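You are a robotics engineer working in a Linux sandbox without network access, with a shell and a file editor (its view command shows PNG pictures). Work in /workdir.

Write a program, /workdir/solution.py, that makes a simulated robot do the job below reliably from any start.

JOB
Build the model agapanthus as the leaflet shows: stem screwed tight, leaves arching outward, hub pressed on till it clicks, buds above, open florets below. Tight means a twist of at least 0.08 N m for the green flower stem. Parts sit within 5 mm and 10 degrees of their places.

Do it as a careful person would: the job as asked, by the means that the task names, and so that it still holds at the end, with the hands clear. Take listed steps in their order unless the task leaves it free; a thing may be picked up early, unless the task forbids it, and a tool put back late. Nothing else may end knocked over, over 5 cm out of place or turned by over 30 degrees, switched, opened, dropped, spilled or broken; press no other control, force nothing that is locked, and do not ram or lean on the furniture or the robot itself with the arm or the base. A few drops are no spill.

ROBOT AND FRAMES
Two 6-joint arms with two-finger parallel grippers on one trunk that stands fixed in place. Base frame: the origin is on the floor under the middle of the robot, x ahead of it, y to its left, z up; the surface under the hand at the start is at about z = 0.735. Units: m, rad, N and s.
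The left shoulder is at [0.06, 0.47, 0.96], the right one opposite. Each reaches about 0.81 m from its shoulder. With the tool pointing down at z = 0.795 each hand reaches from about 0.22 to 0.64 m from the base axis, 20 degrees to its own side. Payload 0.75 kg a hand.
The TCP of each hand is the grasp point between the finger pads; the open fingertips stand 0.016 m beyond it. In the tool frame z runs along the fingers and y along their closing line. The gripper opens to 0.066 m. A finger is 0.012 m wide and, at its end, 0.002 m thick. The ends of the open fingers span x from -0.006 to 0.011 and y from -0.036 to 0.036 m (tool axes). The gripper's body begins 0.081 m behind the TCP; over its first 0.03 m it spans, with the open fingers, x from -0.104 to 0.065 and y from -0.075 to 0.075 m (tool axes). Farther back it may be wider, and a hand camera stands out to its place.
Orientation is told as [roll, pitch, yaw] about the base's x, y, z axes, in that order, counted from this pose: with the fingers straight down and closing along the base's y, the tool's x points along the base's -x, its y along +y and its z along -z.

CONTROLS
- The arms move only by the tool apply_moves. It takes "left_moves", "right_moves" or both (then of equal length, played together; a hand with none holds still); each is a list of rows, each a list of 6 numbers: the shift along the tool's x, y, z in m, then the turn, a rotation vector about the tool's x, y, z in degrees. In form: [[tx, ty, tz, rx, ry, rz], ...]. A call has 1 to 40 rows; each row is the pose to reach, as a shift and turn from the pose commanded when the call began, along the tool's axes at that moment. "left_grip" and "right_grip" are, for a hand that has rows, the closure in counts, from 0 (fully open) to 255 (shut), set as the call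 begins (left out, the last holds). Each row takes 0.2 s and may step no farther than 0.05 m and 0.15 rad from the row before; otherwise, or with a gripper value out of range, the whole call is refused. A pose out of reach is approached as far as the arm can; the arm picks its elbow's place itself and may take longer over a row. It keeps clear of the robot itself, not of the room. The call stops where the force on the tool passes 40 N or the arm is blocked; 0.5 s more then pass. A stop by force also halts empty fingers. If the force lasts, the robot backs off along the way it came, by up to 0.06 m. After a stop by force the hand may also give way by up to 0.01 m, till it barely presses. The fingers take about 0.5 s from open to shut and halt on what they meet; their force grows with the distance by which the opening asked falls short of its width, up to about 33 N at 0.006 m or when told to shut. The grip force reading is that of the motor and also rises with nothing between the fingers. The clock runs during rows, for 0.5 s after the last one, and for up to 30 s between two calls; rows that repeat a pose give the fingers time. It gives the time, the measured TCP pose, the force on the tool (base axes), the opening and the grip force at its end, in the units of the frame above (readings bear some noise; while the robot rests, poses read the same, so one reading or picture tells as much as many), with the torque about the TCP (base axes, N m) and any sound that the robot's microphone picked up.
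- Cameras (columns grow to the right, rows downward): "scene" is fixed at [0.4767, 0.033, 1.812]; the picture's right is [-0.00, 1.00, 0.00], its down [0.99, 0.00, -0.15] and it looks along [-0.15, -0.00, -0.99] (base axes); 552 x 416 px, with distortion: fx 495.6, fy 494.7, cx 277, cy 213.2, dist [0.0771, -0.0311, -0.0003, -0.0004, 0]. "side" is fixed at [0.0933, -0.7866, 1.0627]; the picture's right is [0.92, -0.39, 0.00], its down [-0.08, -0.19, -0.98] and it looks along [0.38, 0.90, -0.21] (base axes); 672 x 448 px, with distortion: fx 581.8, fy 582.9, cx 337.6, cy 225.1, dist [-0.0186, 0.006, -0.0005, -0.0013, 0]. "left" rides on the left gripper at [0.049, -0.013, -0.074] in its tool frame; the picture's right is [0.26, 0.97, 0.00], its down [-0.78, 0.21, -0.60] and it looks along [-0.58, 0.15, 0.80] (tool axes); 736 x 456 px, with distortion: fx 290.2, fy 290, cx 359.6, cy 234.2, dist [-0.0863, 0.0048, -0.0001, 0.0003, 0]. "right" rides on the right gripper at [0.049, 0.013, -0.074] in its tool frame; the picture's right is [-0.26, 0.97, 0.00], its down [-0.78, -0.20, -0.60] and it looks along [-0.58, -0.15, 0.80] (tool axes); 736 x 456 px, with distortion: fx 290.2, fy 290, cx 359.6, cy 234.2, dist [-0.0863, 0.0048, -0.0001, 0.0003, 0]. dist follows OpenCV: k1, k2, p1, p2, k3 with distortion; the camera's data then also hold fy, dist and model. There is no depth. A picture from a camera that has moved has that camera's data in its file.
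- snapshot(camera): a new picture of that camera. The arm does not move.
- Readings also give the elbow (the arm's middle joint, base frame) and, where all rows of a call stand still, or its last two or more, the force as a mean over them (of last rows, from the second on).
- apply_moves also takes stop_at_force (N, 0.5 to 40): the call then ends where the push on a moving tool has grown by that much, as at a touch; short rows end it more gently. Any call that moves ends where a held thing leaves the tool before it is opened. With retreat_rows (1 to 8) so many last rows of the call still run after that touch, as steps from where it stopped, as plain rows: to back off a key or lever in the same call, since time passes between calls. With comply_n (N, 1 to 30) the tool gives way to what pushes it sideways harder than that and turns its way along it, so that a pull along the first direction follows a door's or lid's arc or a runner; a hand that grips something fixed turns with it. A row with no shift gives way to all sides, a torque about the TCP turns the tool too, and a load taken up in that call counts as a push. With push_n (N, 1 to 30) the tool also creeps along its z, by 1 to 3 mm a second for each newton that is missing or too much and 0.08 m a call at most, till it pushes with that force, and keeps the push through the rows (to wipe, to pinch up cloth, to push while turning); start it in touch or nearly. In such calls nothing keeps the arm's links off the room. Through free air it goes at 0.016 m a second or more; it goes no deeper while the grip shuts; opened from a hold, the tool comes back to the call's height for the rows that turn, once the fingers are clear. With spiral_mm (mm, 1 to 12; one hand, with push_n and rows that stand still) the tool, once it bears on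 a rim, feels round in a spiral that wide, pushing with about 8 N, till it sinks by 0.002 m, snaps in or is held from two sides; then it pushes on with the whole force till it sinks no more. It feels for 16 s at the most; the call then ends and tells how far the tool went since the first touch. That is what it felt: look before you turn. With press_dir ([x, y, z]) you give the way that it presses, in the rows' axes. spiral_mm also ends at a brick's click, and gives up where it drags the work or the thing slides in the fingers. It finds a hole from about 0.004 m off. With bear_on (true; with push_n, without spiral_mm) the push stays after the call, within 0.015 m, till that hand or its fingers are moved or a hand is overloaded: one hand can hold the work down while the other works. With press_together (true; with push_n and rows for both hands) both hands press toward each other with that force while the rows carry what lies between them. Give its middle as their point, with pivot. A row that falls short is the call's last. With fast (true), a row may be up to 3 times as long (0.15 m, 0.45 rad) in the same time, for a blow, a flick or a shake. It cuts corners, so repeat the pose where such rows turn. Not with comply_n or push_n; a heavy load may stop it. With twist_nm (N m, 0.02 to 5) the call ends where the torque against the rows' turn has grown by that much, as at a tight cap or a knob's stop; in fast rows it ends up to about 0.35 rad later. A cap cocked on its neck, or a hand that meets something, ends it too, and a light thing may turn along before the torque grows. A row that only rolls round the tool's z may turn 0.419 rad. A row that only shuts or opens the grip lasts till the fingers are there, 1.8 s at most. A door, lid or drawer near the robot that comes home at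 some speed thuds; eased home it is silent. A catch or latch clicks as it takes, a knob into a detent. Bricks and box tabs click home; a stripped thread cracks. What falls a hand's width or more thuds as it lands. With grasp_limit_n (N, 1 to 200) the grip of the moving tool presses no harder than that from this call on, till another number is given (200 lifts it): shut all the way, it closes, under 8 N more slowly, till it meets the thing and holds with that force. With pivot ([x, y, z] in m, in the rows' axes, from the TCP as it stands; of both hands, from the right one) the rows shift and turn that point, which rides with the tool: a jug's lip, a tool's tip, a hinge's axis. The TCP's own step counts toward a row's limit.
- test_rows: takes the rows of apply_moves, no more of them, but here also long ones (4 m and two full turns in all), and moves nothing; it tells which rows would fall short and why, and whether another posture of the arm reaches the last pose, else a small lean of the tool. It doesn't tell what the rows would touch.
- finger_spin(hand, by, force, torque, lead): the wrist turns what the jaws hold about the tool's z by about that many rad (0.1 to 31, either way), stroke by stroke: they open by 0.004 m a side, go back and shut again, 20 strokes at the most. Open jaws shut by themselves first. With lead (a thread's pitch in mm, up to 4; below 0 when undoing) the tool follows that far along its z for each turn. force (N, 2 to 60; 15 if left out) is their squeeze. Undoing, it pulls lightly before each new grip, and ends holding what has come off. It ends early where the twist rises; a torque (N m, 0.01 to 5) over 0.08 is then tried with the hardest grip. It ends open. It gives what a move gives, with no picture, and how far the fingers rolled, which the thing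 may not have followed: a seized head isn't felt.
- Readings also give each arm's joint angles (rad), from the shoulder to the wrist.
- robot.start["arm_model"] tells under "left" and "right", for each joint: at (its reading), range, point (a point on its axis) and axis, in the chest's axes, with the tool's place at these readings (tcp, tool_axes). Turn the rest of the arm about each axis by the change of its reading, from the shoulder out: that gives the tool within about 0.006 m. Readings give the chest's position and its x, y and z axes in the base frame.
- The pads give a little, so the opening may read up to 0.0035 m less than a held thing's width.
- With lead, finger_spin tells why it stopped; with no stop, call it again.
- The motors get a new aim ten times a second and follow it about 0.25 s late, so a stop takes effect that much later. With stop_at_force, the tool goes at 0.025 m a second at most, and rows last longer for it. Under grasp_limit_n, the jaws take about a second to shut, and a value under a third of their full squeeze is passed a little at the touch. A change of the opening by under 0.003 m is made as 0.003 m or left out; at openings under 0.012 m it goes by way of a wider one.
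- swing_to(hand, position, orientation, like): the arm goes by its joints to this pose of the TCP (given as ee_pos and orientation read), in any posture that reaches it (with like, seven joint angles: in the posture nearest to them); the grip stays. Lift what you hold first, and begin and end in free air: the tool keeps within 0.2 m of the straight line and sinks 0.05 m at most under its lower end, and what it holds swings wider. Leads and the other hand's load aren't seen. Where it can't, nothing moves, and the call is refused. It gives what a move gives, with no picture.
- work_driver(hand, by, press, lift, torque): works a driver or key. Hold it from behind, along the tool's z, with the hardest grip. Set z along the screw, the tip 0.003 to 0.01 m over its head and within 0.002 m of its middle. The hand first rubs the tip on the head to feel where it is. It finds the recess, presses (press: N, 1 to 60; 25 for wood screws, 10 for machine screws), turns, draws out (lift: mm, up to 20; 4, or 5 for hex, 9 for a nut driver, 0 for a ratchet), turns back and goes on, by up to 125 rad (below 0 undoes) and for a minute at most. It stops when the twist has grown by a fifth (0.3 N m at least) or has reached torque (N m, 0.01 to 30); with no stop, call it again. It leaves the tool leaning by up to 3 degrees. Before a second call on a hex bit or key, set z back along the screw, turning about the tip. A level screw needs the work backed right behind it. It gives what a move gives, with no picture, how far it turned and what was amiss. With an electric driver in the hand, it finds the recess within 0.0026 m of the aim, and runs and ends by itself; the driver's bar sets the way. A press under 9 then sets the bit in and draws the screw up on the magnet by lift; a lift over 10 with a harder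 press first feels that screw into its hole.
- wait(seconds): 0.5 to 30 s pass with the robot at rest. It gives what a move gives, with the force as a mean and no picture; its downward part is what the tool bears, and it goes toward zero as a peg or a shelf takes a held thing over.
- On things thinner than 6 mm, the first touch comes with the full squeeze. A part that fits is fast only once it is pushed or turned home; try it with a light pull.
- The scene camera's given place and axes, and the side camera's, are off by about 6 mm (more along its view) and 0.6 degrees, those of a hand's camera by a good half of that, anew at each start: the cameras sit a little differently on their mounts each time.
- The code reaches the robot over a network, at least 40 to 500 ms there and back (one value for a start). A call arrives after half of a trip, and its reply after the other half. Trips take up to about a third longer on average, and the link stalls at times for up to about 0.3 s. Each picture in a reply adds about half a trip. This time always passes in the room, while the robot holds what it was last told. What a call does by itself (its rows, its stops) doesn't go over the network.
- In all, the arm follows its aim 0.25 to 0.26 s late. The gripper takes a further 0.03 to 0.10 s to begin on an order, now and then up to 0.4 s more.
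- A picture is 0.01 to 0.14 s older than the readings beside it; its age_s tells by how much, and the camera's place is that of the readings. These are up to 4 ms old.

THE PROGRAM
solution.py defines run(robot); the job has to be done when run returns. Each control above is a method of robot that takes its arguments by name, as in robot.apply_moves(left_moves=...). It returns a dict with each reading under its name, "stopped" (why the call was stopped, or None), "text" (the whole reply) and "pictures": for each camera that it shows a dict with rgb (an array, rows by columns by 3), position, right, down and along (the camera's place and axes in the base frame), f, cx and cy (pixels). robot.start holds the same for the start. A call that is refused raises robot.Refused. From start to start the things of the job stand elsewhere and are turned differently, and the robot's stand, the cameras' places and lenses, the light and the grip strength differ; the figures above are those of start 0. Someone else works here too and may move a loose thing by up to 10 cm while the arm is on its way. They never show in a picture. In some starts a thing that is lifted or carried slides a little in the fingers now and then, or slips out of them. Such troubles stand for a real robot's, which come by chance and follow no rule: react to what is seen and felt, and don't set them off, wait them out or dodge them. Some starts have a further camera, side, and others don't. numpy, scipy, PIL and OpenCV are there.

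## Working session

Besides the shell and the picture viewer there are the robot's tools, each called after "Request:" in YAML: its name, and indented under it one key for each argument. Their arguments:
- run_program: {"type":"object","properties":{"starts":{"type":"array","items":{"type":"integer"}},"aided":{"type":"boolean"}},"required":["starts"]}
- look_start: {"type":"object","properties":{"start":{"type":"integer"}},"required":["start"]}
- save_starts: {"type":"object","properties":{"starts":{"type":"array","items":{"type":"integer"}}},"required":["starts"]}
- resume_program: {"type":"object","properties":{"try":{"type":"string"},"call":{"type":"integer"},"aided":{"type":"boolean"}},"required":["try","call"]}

Start 0 reads:
t: 0.0
left_ee_pos: [0.3785, 0.1785, 0.9833]
left_orientation: [0.009, 0.008, -0.002]
left_force: [0.3, -0.4, -0.2]
left_ft_torque: [-0.01, 0.02, 0.0]
left_opening: 0.0659
left_gripper_force: 0.0
left_joint angles: [0.742, 0.274, 0.0, 1.463, 0.0, 1.417, 0.738]
left_elbow: [0.1621, 0.3759, 1.233]
right_ee_pos: [0.3098, -0.1712, 1.071]
right_orientation: [-0.007, 0.005, -0.005]
right_force: [0.4, -0.1, 1.0]
right_ft_torque: [0.03, 0.01, 0.01]
right_opening: 0.0659
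right_gripper_force: 0.0
right_joint angles: [0.874, 0.11, 0.0, 1.398, 0.0, 1.644, 0.878]
right_elbow: [0.119, -0.3991, 1.252]
chest position: [0.0001, -0.0, 0.96]
chest axes: [[1.0, 0.0, 0.0], [0.0, 1.0, 0.0], [0.0, 0.0, 1.0]]
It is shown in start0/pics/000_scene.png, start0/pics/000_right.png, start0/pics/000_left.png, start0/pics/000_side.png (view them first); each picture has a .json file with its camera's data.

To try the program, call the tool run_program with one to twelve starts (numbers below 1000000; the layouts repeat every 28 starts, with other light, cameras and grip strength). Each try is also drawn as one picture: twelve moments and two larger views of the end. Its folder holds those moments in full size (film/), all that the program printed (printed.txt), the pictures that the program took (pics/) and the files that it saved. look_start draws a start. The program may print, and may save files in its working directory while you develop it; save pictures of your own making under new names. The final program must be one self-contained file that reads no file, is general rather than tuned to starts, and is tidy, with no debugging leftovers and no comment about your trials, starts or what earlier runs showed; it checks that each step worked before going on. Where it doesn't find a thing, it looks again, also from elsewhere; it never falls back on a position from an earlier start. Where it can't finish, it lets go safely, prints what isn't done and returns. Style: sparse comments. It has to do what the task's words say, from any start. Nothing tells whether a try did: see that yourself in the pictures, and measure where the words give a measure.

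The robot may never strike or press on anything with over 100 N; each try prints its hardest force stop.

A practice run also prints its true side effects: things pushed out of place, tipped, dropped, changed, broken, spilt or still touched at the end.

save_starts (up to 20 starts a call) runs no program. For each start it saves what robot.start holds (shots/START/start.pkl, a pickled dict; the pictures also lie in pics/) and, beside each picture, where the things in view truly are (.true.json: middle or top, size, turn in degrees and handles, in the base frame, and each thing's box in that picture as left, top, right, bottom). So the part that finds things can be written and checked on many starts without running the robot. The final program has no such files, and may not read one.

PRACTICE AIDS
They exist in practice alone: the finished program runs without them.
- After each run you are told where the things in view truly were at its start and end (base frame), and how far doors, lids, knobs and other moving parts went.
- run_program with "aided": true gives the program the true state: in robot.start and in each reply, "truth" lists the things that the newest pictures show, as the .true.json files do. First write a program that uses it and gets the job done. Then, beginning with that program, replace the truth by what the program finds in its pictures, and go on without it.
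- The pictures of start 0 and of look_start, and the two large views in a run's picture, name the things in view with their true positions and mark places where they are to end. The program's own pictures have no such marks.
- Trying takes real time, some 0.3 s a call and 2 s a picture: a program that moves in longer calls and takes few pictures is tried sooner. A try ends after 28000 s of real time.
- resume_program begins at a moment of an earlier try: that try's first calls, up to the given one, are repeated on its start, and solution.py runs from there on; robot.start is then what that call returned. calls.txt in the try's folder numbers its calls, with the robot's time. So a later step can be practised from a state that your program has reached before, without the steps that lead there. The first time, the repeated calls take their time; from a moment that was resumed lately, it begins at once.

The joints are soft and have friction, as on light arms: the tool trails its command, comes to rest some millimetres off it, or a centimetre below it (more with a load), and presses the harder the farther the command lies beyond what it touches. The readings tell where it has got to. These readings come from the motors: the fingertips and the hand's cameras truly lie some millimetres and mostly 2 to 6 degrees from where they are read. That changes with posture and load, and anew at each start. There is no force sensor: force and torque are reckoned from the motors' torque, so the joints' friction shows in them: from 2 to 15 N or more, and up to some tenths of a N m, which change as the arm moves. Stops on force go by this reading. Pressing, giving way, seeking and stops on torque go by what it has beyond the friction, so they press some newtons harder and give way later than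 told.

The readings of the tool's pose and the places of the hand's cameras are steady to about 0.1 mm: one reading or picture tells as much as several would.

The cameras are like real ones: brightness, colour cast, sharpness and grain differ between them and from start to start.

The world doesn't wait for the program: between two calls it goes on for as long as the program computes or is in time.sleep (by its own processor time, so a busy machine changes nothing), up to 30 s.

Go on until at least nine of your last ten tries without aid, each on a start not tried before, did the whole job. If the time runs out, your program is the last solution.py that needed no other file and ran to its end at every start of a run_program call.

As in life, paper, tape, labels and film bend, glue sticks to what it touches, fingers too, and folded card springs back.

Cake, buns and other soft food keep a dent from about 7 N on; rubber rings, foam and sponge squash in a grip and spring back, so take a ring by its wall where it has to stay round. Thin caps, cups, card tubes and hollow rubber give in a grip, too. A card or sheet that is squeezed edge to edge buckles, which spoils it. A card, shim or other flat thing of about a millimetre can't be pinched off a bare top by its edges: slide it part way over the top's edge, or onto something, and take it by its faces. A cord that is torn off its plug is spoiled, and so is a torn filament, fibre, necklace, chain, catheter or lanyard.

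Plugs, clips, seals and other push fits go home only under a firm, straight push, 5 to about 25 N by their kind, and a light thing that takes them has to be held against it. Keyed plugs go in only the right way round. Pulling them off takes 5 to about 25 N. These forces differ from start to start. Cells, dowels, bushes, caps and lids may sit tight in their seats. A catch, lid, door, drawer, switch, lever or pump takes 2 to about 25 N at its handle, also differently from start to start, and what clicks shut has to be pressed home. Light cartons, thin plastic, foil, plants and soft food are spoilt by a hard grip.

```bash
cd /workdir; ls -laR . | head -60; cat start0/pics/*.json; nproc; free -g; python3 -V
```

```text
.:
total 16
drwxr-xr-x  4 agent agent 4096 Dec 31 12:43 .
drwxr-xr-x 22 root  root  4096 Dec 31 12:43 ..
drwxr-xr-x  2 agent agent 4096 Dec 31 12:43 pics
drwxr-xr-x  3 agent agent 4096 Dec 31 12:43 start0

./pics:
total 8
drwxr-xr-x 2 agent agent 4096 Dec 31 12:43 .
drwxr-xr-x 4 agent agent 4096 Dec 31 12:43 ..

./start0:
total 12
drwxr-xr-x 3 agent agent 4096 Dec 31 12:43 .
drwxr-xr-x 4 agent agent 4096 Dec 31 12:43 ..
drwxr-xr-x 2 agent agent 4096 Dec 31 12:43 pics

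./start0/pics:
total 1588
drwxr-xr-x 2 agent agent   4096 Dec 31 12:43 .
drwxr-xr-x 3 agent agent   4096 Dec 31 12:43 ..
-rw-r--r-- 1 agent agent    276 Jan  1  1970 000_left.json
-rw-r--r-- 1 agent agent 380243 Jan  1  1970 000_left.png
-rw-r--r-- 1 agent agent    278 Jan  1  1970 000_right.json
-rw-r--r-- 1 agent agent 469672 Jan  1  1970 000_right.png
-rw-r--r-- 1 agent agent    273 Jan  1  1970 000_scene.json
-rw-r--r-- 1 agent agent 358771 Jan  1  1970 000_scene.png
-rw-r--r-- 1 agent agent    278 Jan  1  1970 000_side.json
-rw-r--r-- 1 agent agent 389057 Jan  1  1970 000_side.png
{"position": [0.3315, 0.164, 1.0584], "right": [-0.2534, 0.9674, 0.0091], "down": [0.7822, 0.1994, 0.5903], "along": [0.5693, 0.1567, -0.8071], "f": 290.2, "cx": 359.6, "cy": 234.2, "fy": 290.0, "dist": [-0.0863, 0.0048, -0.0001, 0.0003, 0], "model": "radial", "age_s": 0.031}{"position": [0.2621, -0.158, 1.1452], "right": [0.2612, 0.9653, -0.0104], "down": [0.7786, -0.2043, 0.5934], "along": [0.5706, -0.1631, -0.8049], "f": 290.2, "cx": 359.6, "cy": 234.2, "fy": 290.0, "dist": [-0.0863, 0.0048, -0.0001, 0.0003, 0], "model": "radial", "age_s": 0.04}{"position": [0.4767, 0.033, 1.812], "right": [-0.0032, 1.0, 0.0], "down": [0.9883, 0.0032, -0.1527], "along": [-0.1527, -0.0005, -0.9883], "f": 495.6, "cx": 277.0, "cy": 213.2, "fy": 494.7, "dist": [0.0771, -0.0311, -0.0003, -0.0004, 0], "model": "radial", "age_s": 0.027}{"position": [0.0933, -0.7866, 1.0627], "right": [0.9202, -0.3914, 0.0], "down": [-0.0815, -0.1915, -0.9781], "along": [0.3828, 0.9001, -0.2081], "f": 581.8, "cx": 337.6, "cy": 225.1, "fy": 582.9, "dist": [-0.0186, 0.006, -0.0005, -0.0013, 0], "model": "radial", "age_s": 0.035}2
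               total        used        free      shared  buff/cache   available
Mem:               3           0           3           0           0           3
Swap:              0           0           0
Python 3.13.15
```

View /workdir/start0/pics/000_scene.png

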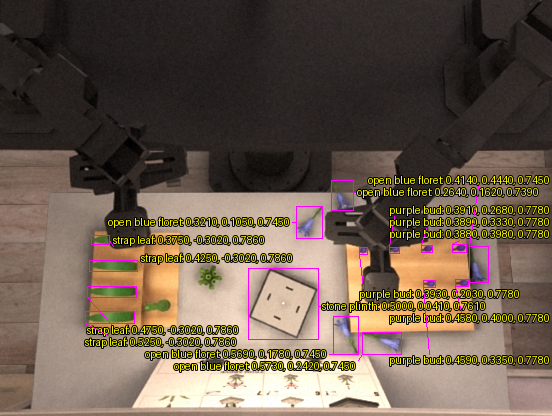

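View /workdir/start0/pics/000_right.png

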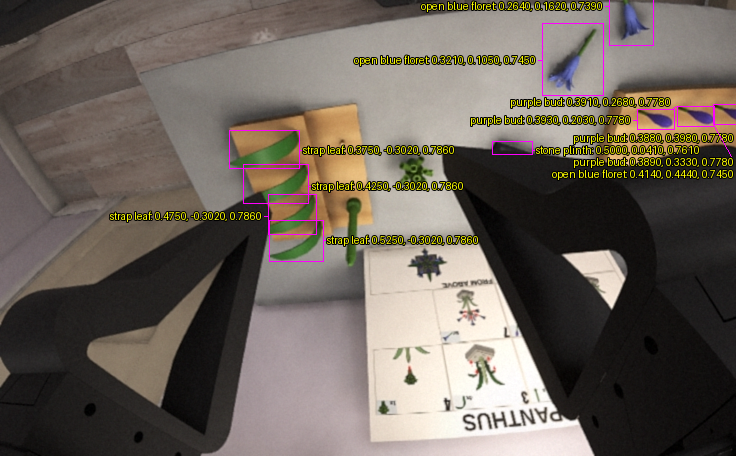

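View /workdir/start0/pics/000_left.png

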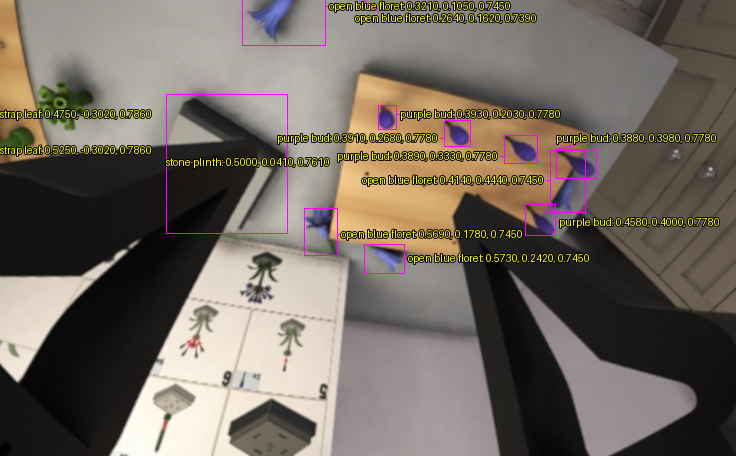

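View /workdir/start0/pics/000_side.png

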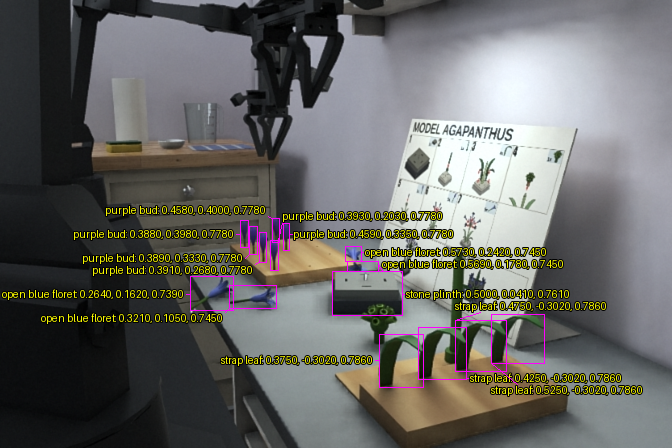

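Request:
save_starts:
  starts: [0,1,2,3,4,5,6,7,8,9,10,11,12,13]

```text
shots/0: start.pkl, pics/000_scene.true.json, pics/000_right.true.json, pics/000_left.true.json, pics/000_side.true.json
shots/1: start.pkl, pics/000_scene.true.json, pics/000_right.true.json, pics/000_left.true.json, pics/000_side.true.json
shots/2: start.pkl, pics/000_scene.true.json, pics/000_right.true.json, pics/000_left.true.json, pics/000_side.true.json
shots/3: start.pkl, pics/000_scene.true.json, pics/000_right.true.json, pics/000_left.true.json, pics/000_side.true.json
shots/4: start.pkl, pics/000_scene.true.json, pics/000_right.true.json, pics/000_left.true.json, pics/000_side.true.json
shots/5: start.pkl, pics/000_scene.true.json, pics/000_right.true.json, pics/000_left.true.json, pics/000_side.true.json
shots/6: start.pkl, pics/000_scene.true.json, pics/000_right.true.json, pics/000_left.true.json, pics/000_side.true.json
shots/7: start.pkl, pics/000_scene.true.json, pics/000_right.true.json, pics/000_left.true.json, pics/000_side.true.json
shots/8: start.pkl, pics/000_scene.true.json, pics/000_right.true.json, pics/000_left.true.json, pics/000_side.true.json
shots/9: start.pkl, pics/000_scene.true.json, pics/000_right.true.json, pics/000_left.true.json, pics/000_side.true.json
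shots/10: start.pkl, pics/000_scene.true.json, pics/000_right.true.json, pics/000_left.true.json, pics/000_side.true.json
shots/11: start.pkl, pics/000_scene.true.json, pics/000_right.true.json, pics/000_left.true.json, pics/000_side.true.json
shots/12: start.pkl, pics/000_scene.true.json, pics/000_right.true.json, pics/000_left.true.json, pics/000_side.true.json
shots/13: start.pkl, pics/000_scene.true.json, pics/000_right.true.json, pics/000_left.true.json, pics/000_side.true.json
```

```bash
cd /workdir; ls -la shots/0 shots/0/pics; cat shots/0/pics/000_scene.true.json; echo; python3 -c "
import pickle
d=pickle.load(open('shots/0/start.pkl','rb'))
for k,v in d.items():
    if k=='pictures':
        for c,p in v.items(): print(c,{a:(b if a!='rgb' else b.shape) for a,b in p.items()})
    else: print(k,':',v)
"; pip list 2>/dev/null; which gcc g++ cc clang
```

```text
shots/0:
total 3540
drwxr-xr-x  3 agent agent    4096 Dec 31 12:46 .
drwxr-xr-x 16 agent agent    4096 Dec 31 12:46 ..
drwxr-xr-x  2 agent agent    4096 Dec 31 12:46 pics
-rw-r--r--  1 agent agent 3611212 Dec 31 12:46 start.pkl

shots/0/pics:
total 1580
drwxr-xr-x 2 agent agent   4096 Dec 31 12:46 .
drwxr-xr-x 3 agent agent   4096 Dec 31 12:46 ..
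-rw-r--r-- 1 agent agent    276 Jan  1  1970 000_left.json
-rw-r--r-- 1 agent agent 369755 Jan  1  1970 000_left.png
-rw-r--r-- 1 agent agent   2718 Jan  1  1970 000_left.true.json
-rw-r--r-- 1 agent agent    278 Jan  1  1970 000_right.json
-rw-r--r-- 1 agent agent 468392 Jan  1  1970 000_right.png
-rw-r--r-- 1 agent agent   2689 Jan  1  1970 000_right.true.json
-rw-r--r-- 1 agent agent    273 Jan  1  1970 000_scene.json
-rw-r--r-- 1 agent agent 351157 Jan  1  1970 000_scene.png
-rw-r--r-- 1 agent agent   2804 Jan  1  1970 000_scene.true.json
-rw-r--r-- 1 agent agent    278 Jan  1  1970 000_side.json
-rw-r--r-- 1 agent agent 378335 Jan  1  1970 000_side.png
-rw-r--r-- 1 agent agent   2779 Jan  1  1970 000_side.true.json
{"time_s": 0.0, "things": [{"name": "stone plinth", "centre": [0.5, 0.041, 0.761], "size": [0.11, 0.11, 0.052], "yaw": -113.0, "tilt": 0, "foot_top_z": [0.735, 0.787], "box": [248, 268, 318, 339]}, {"name": "strap leaf", "centre": [0.375, -0.302, 0.786], "size": [0.072, 0.02, 0.095], "yaw": -90.0, "tilt": 1, "foot_top_z": [0.738, 0.834], "box": [91, 235, 109, 244]}, {"name": "strap leaf", "centre": [0.425, -0.302, 0.786], "size": [0.072, 0.02, 0.095], "yaw": -90.0, "tilt": 1, "foot_top_z": [0.738, 0.834], "box": [89, 260, 137, 271]}, {"name": "strap leaf", "centre": [0.475, -0.302, 0.786], "size": [0.072, 0.02, 0.095], "yaw": -90.0, "tilt": 1, "foot_top_z": [0.738, 0.834], "box": [87, 286, 136, 297]}, {"name": "strap leaf", "centre": [0.525, -0.302, 0.786], "size": [0.072, 0.02, 0.095], "yaw": -90.0, "tilt": 1, "foot_top_z": [0.738, 0.834], "box": [85, 311, 134, 323]}, {"name": "purple bud", "centre": [0.388, 0.398, 0.778], "size": [0.014, 0.013, 0.078], "yaw": -88.0, "tilt": 0, "foot_top_z": [0.739, 0.816], "box": [452, 244, 466, 252]}, {"name": "purple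 bud", "centre": [0.389, 0.333, 0.778], "size": [0.014, 0.013, 0.078], "yaw": -88.0, "tilt": 0, "foot_top_z": [0.739, 0.816], "box": [421, 245, 432, 252]}, {"name": "purple bud", "centre": [0.391, 0.268, 0.778], "size": [0.014, 0.013, 0.078], "yaw": -88.0, "tilt": 0, "foot_top_z": [0.739, 0.816], "box": [389, 247, 399, 253]}, {"name": "purple bud", "centre": [0.393, 0.203, 0.778], "size": [0.014, 0.013, 0.078], "yaw": -88.0, "tilt": 0, "foot_top_z": [0.739, 0.816], "box": [359, 247, 367, 254]}, {"name": "purple bud", "centre": [0.458, 0.4, 0.778], "size": [0.014, 0.013, 0.078], "yaw": -88.0, "tilt": 0, "foot_top_z": [0.739, 0.816], "box": [455, 279, 468, 286]}, {"name": "purple bud", "centre": [0.459, 0.335, 0.778], "size": [0.014, 0.013, 0.078], "yaw": -88.0, "tilt": 0, "foot_top_z": [0.739, 0.816], "box": [423, 280, 435, 287]}, {"name": "open blue floret", "centre": [0.321, 0.105, 0.745], "size": [0.036, 0.036, 0.076], "yaw": 54.0, "tilt": 78, "foot_top_z": [0.719, 0.77], "box": [296, 206, 322, 238]}, {"name": "open blue floret", "centre": [0.264, 0.162, 0.739], "size": [0.036, 0.036, 0.076], "yaw": 114.0, "tilt": 70, "foot_top_z": [0.705, 0.773], "box": [331, 180, 353, 210]}, {"name": "open blue floret", "centre": [0.414, 0.444, 0.745], "size": [0.036, 0.036, 0.076], "yaw": 82.0, "tilt": 78, "foot_top_z": [0.712, 0.777], "box": [469, 246, 488, 282]}, {"name": "open blue floret", "centre": [0.569, 0.178, 0.745], "size": [0.036, 0.036, 0.076], "yaw": -66.0, "tilt": 78, "foot_top_z": [0.715, 0.774], "box": [333, 316, 358, 354]}, {"name": "open blue floret", "centre": [0.573, 0.242, 0.745], "size": [0.036, 0.036, 0.076], "yaw": 173.0, "tilt": 78, "foot_top_z": [0.712, 0.777], "box": [362, 332, 401, 354]}]}
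stopped : None
text : t: 0.0
left_ee_pos: [0.3785, 0.1785, 0.9833]
left_orientation: [0.009, 0.008, -0.002]
left_force: [0.3, -0.4, -0.2]
left_ft_torque: [-0.01, 0.02, 0.0]
left_opening: 0.0659
left_gripper_force: 0.0
left_joint angles: [0.742, 0.274, 0.0, 1.463, 0.0, 1.417, 0.738]
left_elbow: [0.1621, 0.3759, 1.233]
right_ee_pos: [0.3098, -0.1712, 1.071]
right_orientation: [-0.007, 0.005, -0.005]
right_force: [0.4, -0.1, 1.0]
right_ft_torque: [0.03, 0.01, 0.01]
right_opening: 0.0659
right_gripper_force: 0.0
right_joint angles: [0.874, 0.11, 0.0, 1.398, 0.0, 1.644, 0.878]
right_elbow: [0.119, -0.3991, 1.252]
chest position: [0.0001, -0.0, 0.96]
chest axes: [[1.0, 0.0, 0.0], [0.0, 1.0, 0.0], [0.0, 0.0, 1.0]]
t : 0.0
left_ee_pos : [0.3785, 0.1785, 0.9833]
left_orientation : [0.009, 0.008, -0.002]
left_force : [0.3, -0.4, -0.2]
left_ft_torque : [-0.01, 0.02, 0.0]
left_opening : 0.0659
left_gripper_force : 0.0
left_joint angles : [0.742, 0.274, 0.0, 1.463, 0.0, 1.417, 0.738]
left_elbow : [0.1621, 0.3759, 1.233]
right_ee_pos : [0.3098, -0.1712, 1.071]
right_orientation : [-0.007, 0.005, -0.005]
right_force : [0.4, -0.1, 1.0]
right_ft_torque : [0.03, 0.01, 0.01]
right_opening : 0.0659
right_gripper_force : 0.0
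right_joint angles : [0.874, 0.11, 0.0, 1.398, 0.0, 1.644, 0.878]
right_elbow : [0.119, -0.3991, 1.252]
chest position : [0.0001, -0.0, 0.96]
chest axes : [[1.0, 0.0, 0.0], [0.0, 1.0, 0.0], [0.0, 0.0, 1.0]]
scene {'position': array([0.4767, 0.033 , 1.812 ]), 'right': array([-0.0032,  1.    ,  0.    ]), 'down': array([ 0.9883,  0.0032, -0.1527]), 'along': array([-1.527e-01, -5.000e-04, -9.883e-01]), 'f': 495.6, 'cx': 277.0, 'cy': 213.2, 'fy': 494.7, 'dist': array([ 0.0771, -0.0311, -0.0003, -0.0004,  0.    ]), 'model': 'radial', 'age_s': 0.027, 'rgb': (416, 552, 3)}
right {'position': array([ 0.2621, -0.158 ,  1.1452]), 'right': array([ 0.2612,  0.9653, -0.0104]), 'down': array([ 0.7786, -0.2043,  0.5934]), 'along': array([ 0.5706, -0.1631, -0.8049]), 'f': 290.2, 'cx': 359.6, 'cy': 234.2, 'fy': 290.0, 'dist': array([-0.0863,  0.0048, -0.0001,  0.0003,  0.    ]), 'model': 'radial', 'age_s': 0.04, 'rgb': (456, 736, 3)}
left {'position': array([0.3315, 0.164 , 1.0584]), 'right': array([-0.2534,  0.9674,  0.0091]), 'down': array([0.7822, 0.1994, 0.5903]), 'along': array([ 0.5693,  0.1567, -0.8071]), 'f': 290.2, 'cx': 359.6, 'cy': 234.2, 'fy': 290.0, 'dist': array([-0.0863,  0.0048, -0.0001,  0.0003,  0.    ]), 'model': 'radial', 'age_s': 0.031, 'rgb': (456, 736, 3)}
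side {'position': array([ 0.0933, -0.7866,  1.0627]), 'right': array([ 0.9202, -0.3914,  0.    ]), 'down': array([-0.0815, -0.1915, -0.9781]), 'along': array([ 0.3828,  0.9001, -0.2081]), 'f': 581.8, 'cx': 337.6, 'cy': 225.1, 'fy': 582.9, 'dist': array([-0.0186,  0.006 , -0.0005, -0.0013,  0.    ]), 'model': 'radial', 'age_s': 0.035, 'rgb': (448, 672, 3)}
arm_model : {'left': {'at': [0.74159, 0.27419, 0.0, 1.46276, 0.0, 1.41738, 0.7388], 'range': [[-3.05433, 3.05433], [-1.81514, 1.22173], [0.0, 0.0], [0.03491, 3.10669], [-3.05433, 3.05433], [-1.8326, 2.19911], [-3.05433, 3.05433]], 'point': [[0.06, 0.47, -0.048], [0.06, 0.47, 0.0], [0.06, 0.47, 0.0], [0.1622, 0.3764, 0.2727], [0.3076, 0.2432, 0.2396], [0.3803, 0.1766, 0.223], [0.3794, 0.1775, 0.1183]], 'axis': [[0.0, 0.0, -1.0], [0.6755, 0.7374, 0.0], [0.0, 0.0, 0.0], [0.6755, 0.7374, 0.0], [-0.7272, 0.6662, 0.1655], [0.6755, 0.7374, -0.0001], [0.0094, -0.0086, 0.9999]], 'slides': [False, False, False, False, False, False, False], 'tcp': [0.3785, 0.1783, 0.0233], 'tool_axes': [[-1.0, 0.002, 0.0087], [0.0021, 1.0, 0.0085], [-0.0086, 0.0085, -0.9999]]}, 'right': {'at': [0.87424, 0.10943, 0.0, 1.39783, 0.0, 1.64393, 0.87825], 'range': [[-3.05433, 3.05433], [-1.81514, 1.22173], [0.0, 0.0], [0.03491, 3.10669], [-3.05433, 3.05433], [-1.8326, 2.19911], [-3.05433, 3.05433]], 'point': [[0.06, -0.47, -0.0481], [0.06, -0.47, 0.0], [0.06, -0.47, 0.0], [0.119, -0.3995, 0.2917], [0.2471, -0.2464, 0.3044], [0.3111, -0.1698, 0.3108], [0.3105, -0.1706, 0.206]], 'axis': [[0.0, 0.0, 1.0], [-0.767, 0.6416, 0.0], [0.0, 0.0, 0.0], [-0.767, 0.6416, 0.0], [0.6403, 0.7655, 0.0636], [-0.767, 0.6416, 0.0], [-0.0061, -0.0073, -1.0]], 'slides': [False, False, False, False, False, False, False], 'tcp': [0.31, -0.1713, 0.111], 'tool_axes': [[-1.0, 0.0049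, 0.0053], [0.0049, 1.0, -0.0073], [-0.0053, -0.0073, -1.0]]}}which: no gcc in (/usr/local/sbin:/usr/local/bin:/usr/sbin:/usr/bin:/sbin:/bin)
which: no g++ in (/usr/local/sbin:/usr/local/bin:/usr/sbin:/usr/bin:/sbin:/bin)
which: no cc in (/usr/local/sbin:/usr/local/bin:/usr/sbin:/usr/bin:/sbin:/bin)
which: no clang in (/usr/local/sbin:/usr/local/bin:/usr/sbin:/usr/bin:/sbin:/bin)
```

Request:
save_starts:
  starts: [14,15,16,17,18,19,20,21,22,23,24,25,26,27]

```text
shots/14: start.pkl, pics/000_scene.true.json, pics/000_right.true.json, pics/000_left.true.json, pics/000_side.true.json
shots/15: start.pkl, pics/000_scene.true.json, pics/000_right.true.json, pics/000_left.true.json, pics/000_side.true.json
shots/16: start.pkl, pics/000_scene.true.json, pics/000_right.true.json, pics/000_left.true.json, pics/000_side.true.json
shots/17: start.pkl, pics/000_scene.true.json, pics/000_right.true.json, pics/000_left.true.json, pics/000_side.true.json
shots/18: start.pkl, pics/000_scene.true.json, pics/000_right.true.json, pics/000_left.true.json, pics/000_side.true.json
shots/19: start.pkl, pics/000_scene.true.json, pics/000_right.true.json, pics/000_left.true.json, pics/000_side.true.json
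shots/20: start.pkl, pics/000_scene.true.json, pics/000_right.true.json, pics/000_left.true.json, pics/000_side.true.json
shots/21: start.pkl, pics/000_scene.true.json, pics/000_right.true.json, pics/000_left.true.json, pics/000_side.true.json
shots/22: start.pkl, pics/000_scene.true.json, pics/000_right.true.json, pics/000_left.true.json, pics/000_side.true.json
shots/23: start.pkl, pics/000_scene.true.json, pics/000_right.true.json, pics/000_left.true.json, pics/000_side.true.json
shots/24: start.pkl, pics/000_scene.true.json, pics/000_right.true.json, pics/000_left.true.json, pics/000_side.true.json
shots/25: start.pkl, pics/000_scene.true.json, pics/000_right.true.json, pics/000_left.true.json, pics/000_side.true.json
shots/26: start.pkl, pics/000_scene.true.json, pics/000_right.true.json, pics/000_left.true.json, pics/000_side.true.json
shots/27: start.pkl, pics/000_scene.true.json, pics/000_right.true.json, pics/000_left.true.json, pics/000_side.true.json
```

```bash
cd /workdir; mkdir -p v; python3 -c "
import numpy, scipy, cv2, PIL
print(numpy.__version__, scipy.__version__, cv2.__version__, PIL.__version__)
import pkgutil
print([m.name for m in pkgutil.iter_modules() if m.ispkg])
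"
cat > mont.py <<'E'
import sys, cv2, numpy as np
def mont(ims, cols, out, scale=1.0, labels=None):
    h=max(i.shape[0] for i in ims); w=max(i.shape[1] for i in ims)
    rows=(len(ims)+cols-1)//cols
    M=np.zeros((rows*h,cols*w,3),np.uint8)
    for k,i in enumerate(ims):
        r,c=divmod(k,cols); M[r*h:r*h+i.shape[0],c*w:c*w+i.shape[1]]=i
        if labels: cv2.putText(M,str(labels[k]),(c*w+5,r*h+20),cv2.FONT_HERSHEY_SIMPLEX,0.6,(0,255,255),2)
    if scale!=1: M=cv2.resize(M,None,fx=scale,fy=scale,interpolation=cv2.INTER_AREA if scale<1 else cv2.INTER_CUBIC)
    cv2.imwrite(out,M)
E
python3 -c "
from mont import *
for a in (0,1):
    r=range(a*14,a*14+14)
    mont([cv2.imread(f'shots/{i}/pics/000_scene.png')[130:] for i in r],3,f'v/sc{a}.png',labels=list(r))
import os
r=[i for i in range(28) if os.path.exists(f'shots/{i}/pics/000_side.png')][:9]
mont([cv2.imread(f'shots/{i}/pics/000_side.png') for i in r],3,'v/side.png',labels=r)
"
```

```text
2.3.5 1.16.1 4.12.0 12.3.0
['cv2', '__phello__', '_pyrepl', 'asyncio', 'collections', 'concurrent', 'ctypes', 'curses', 'dbm', 'email', 'encodings', 'ensurepip', 'html', 'http', 'idlelib', 'importlib', 'json', 'logging', 'multiprocessing', 'pathlib', 'pydoc_data', 're', 'sqlite3', 'sysconfig', 'test', 'tkinter', 'tomllib', 'turtledemo', 'unittest', 'urllib', 'venv', 'wsgiref', 'xml', 'xmlrpc', 'zipfile', 'zoneinfo', 'OpenGL', 'PIL', 'absl', 'etils', 'fsspec', 'glfw', 'importlib_resources', 'mujoco', 'numpy', 'scipy', 'zipp']
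```

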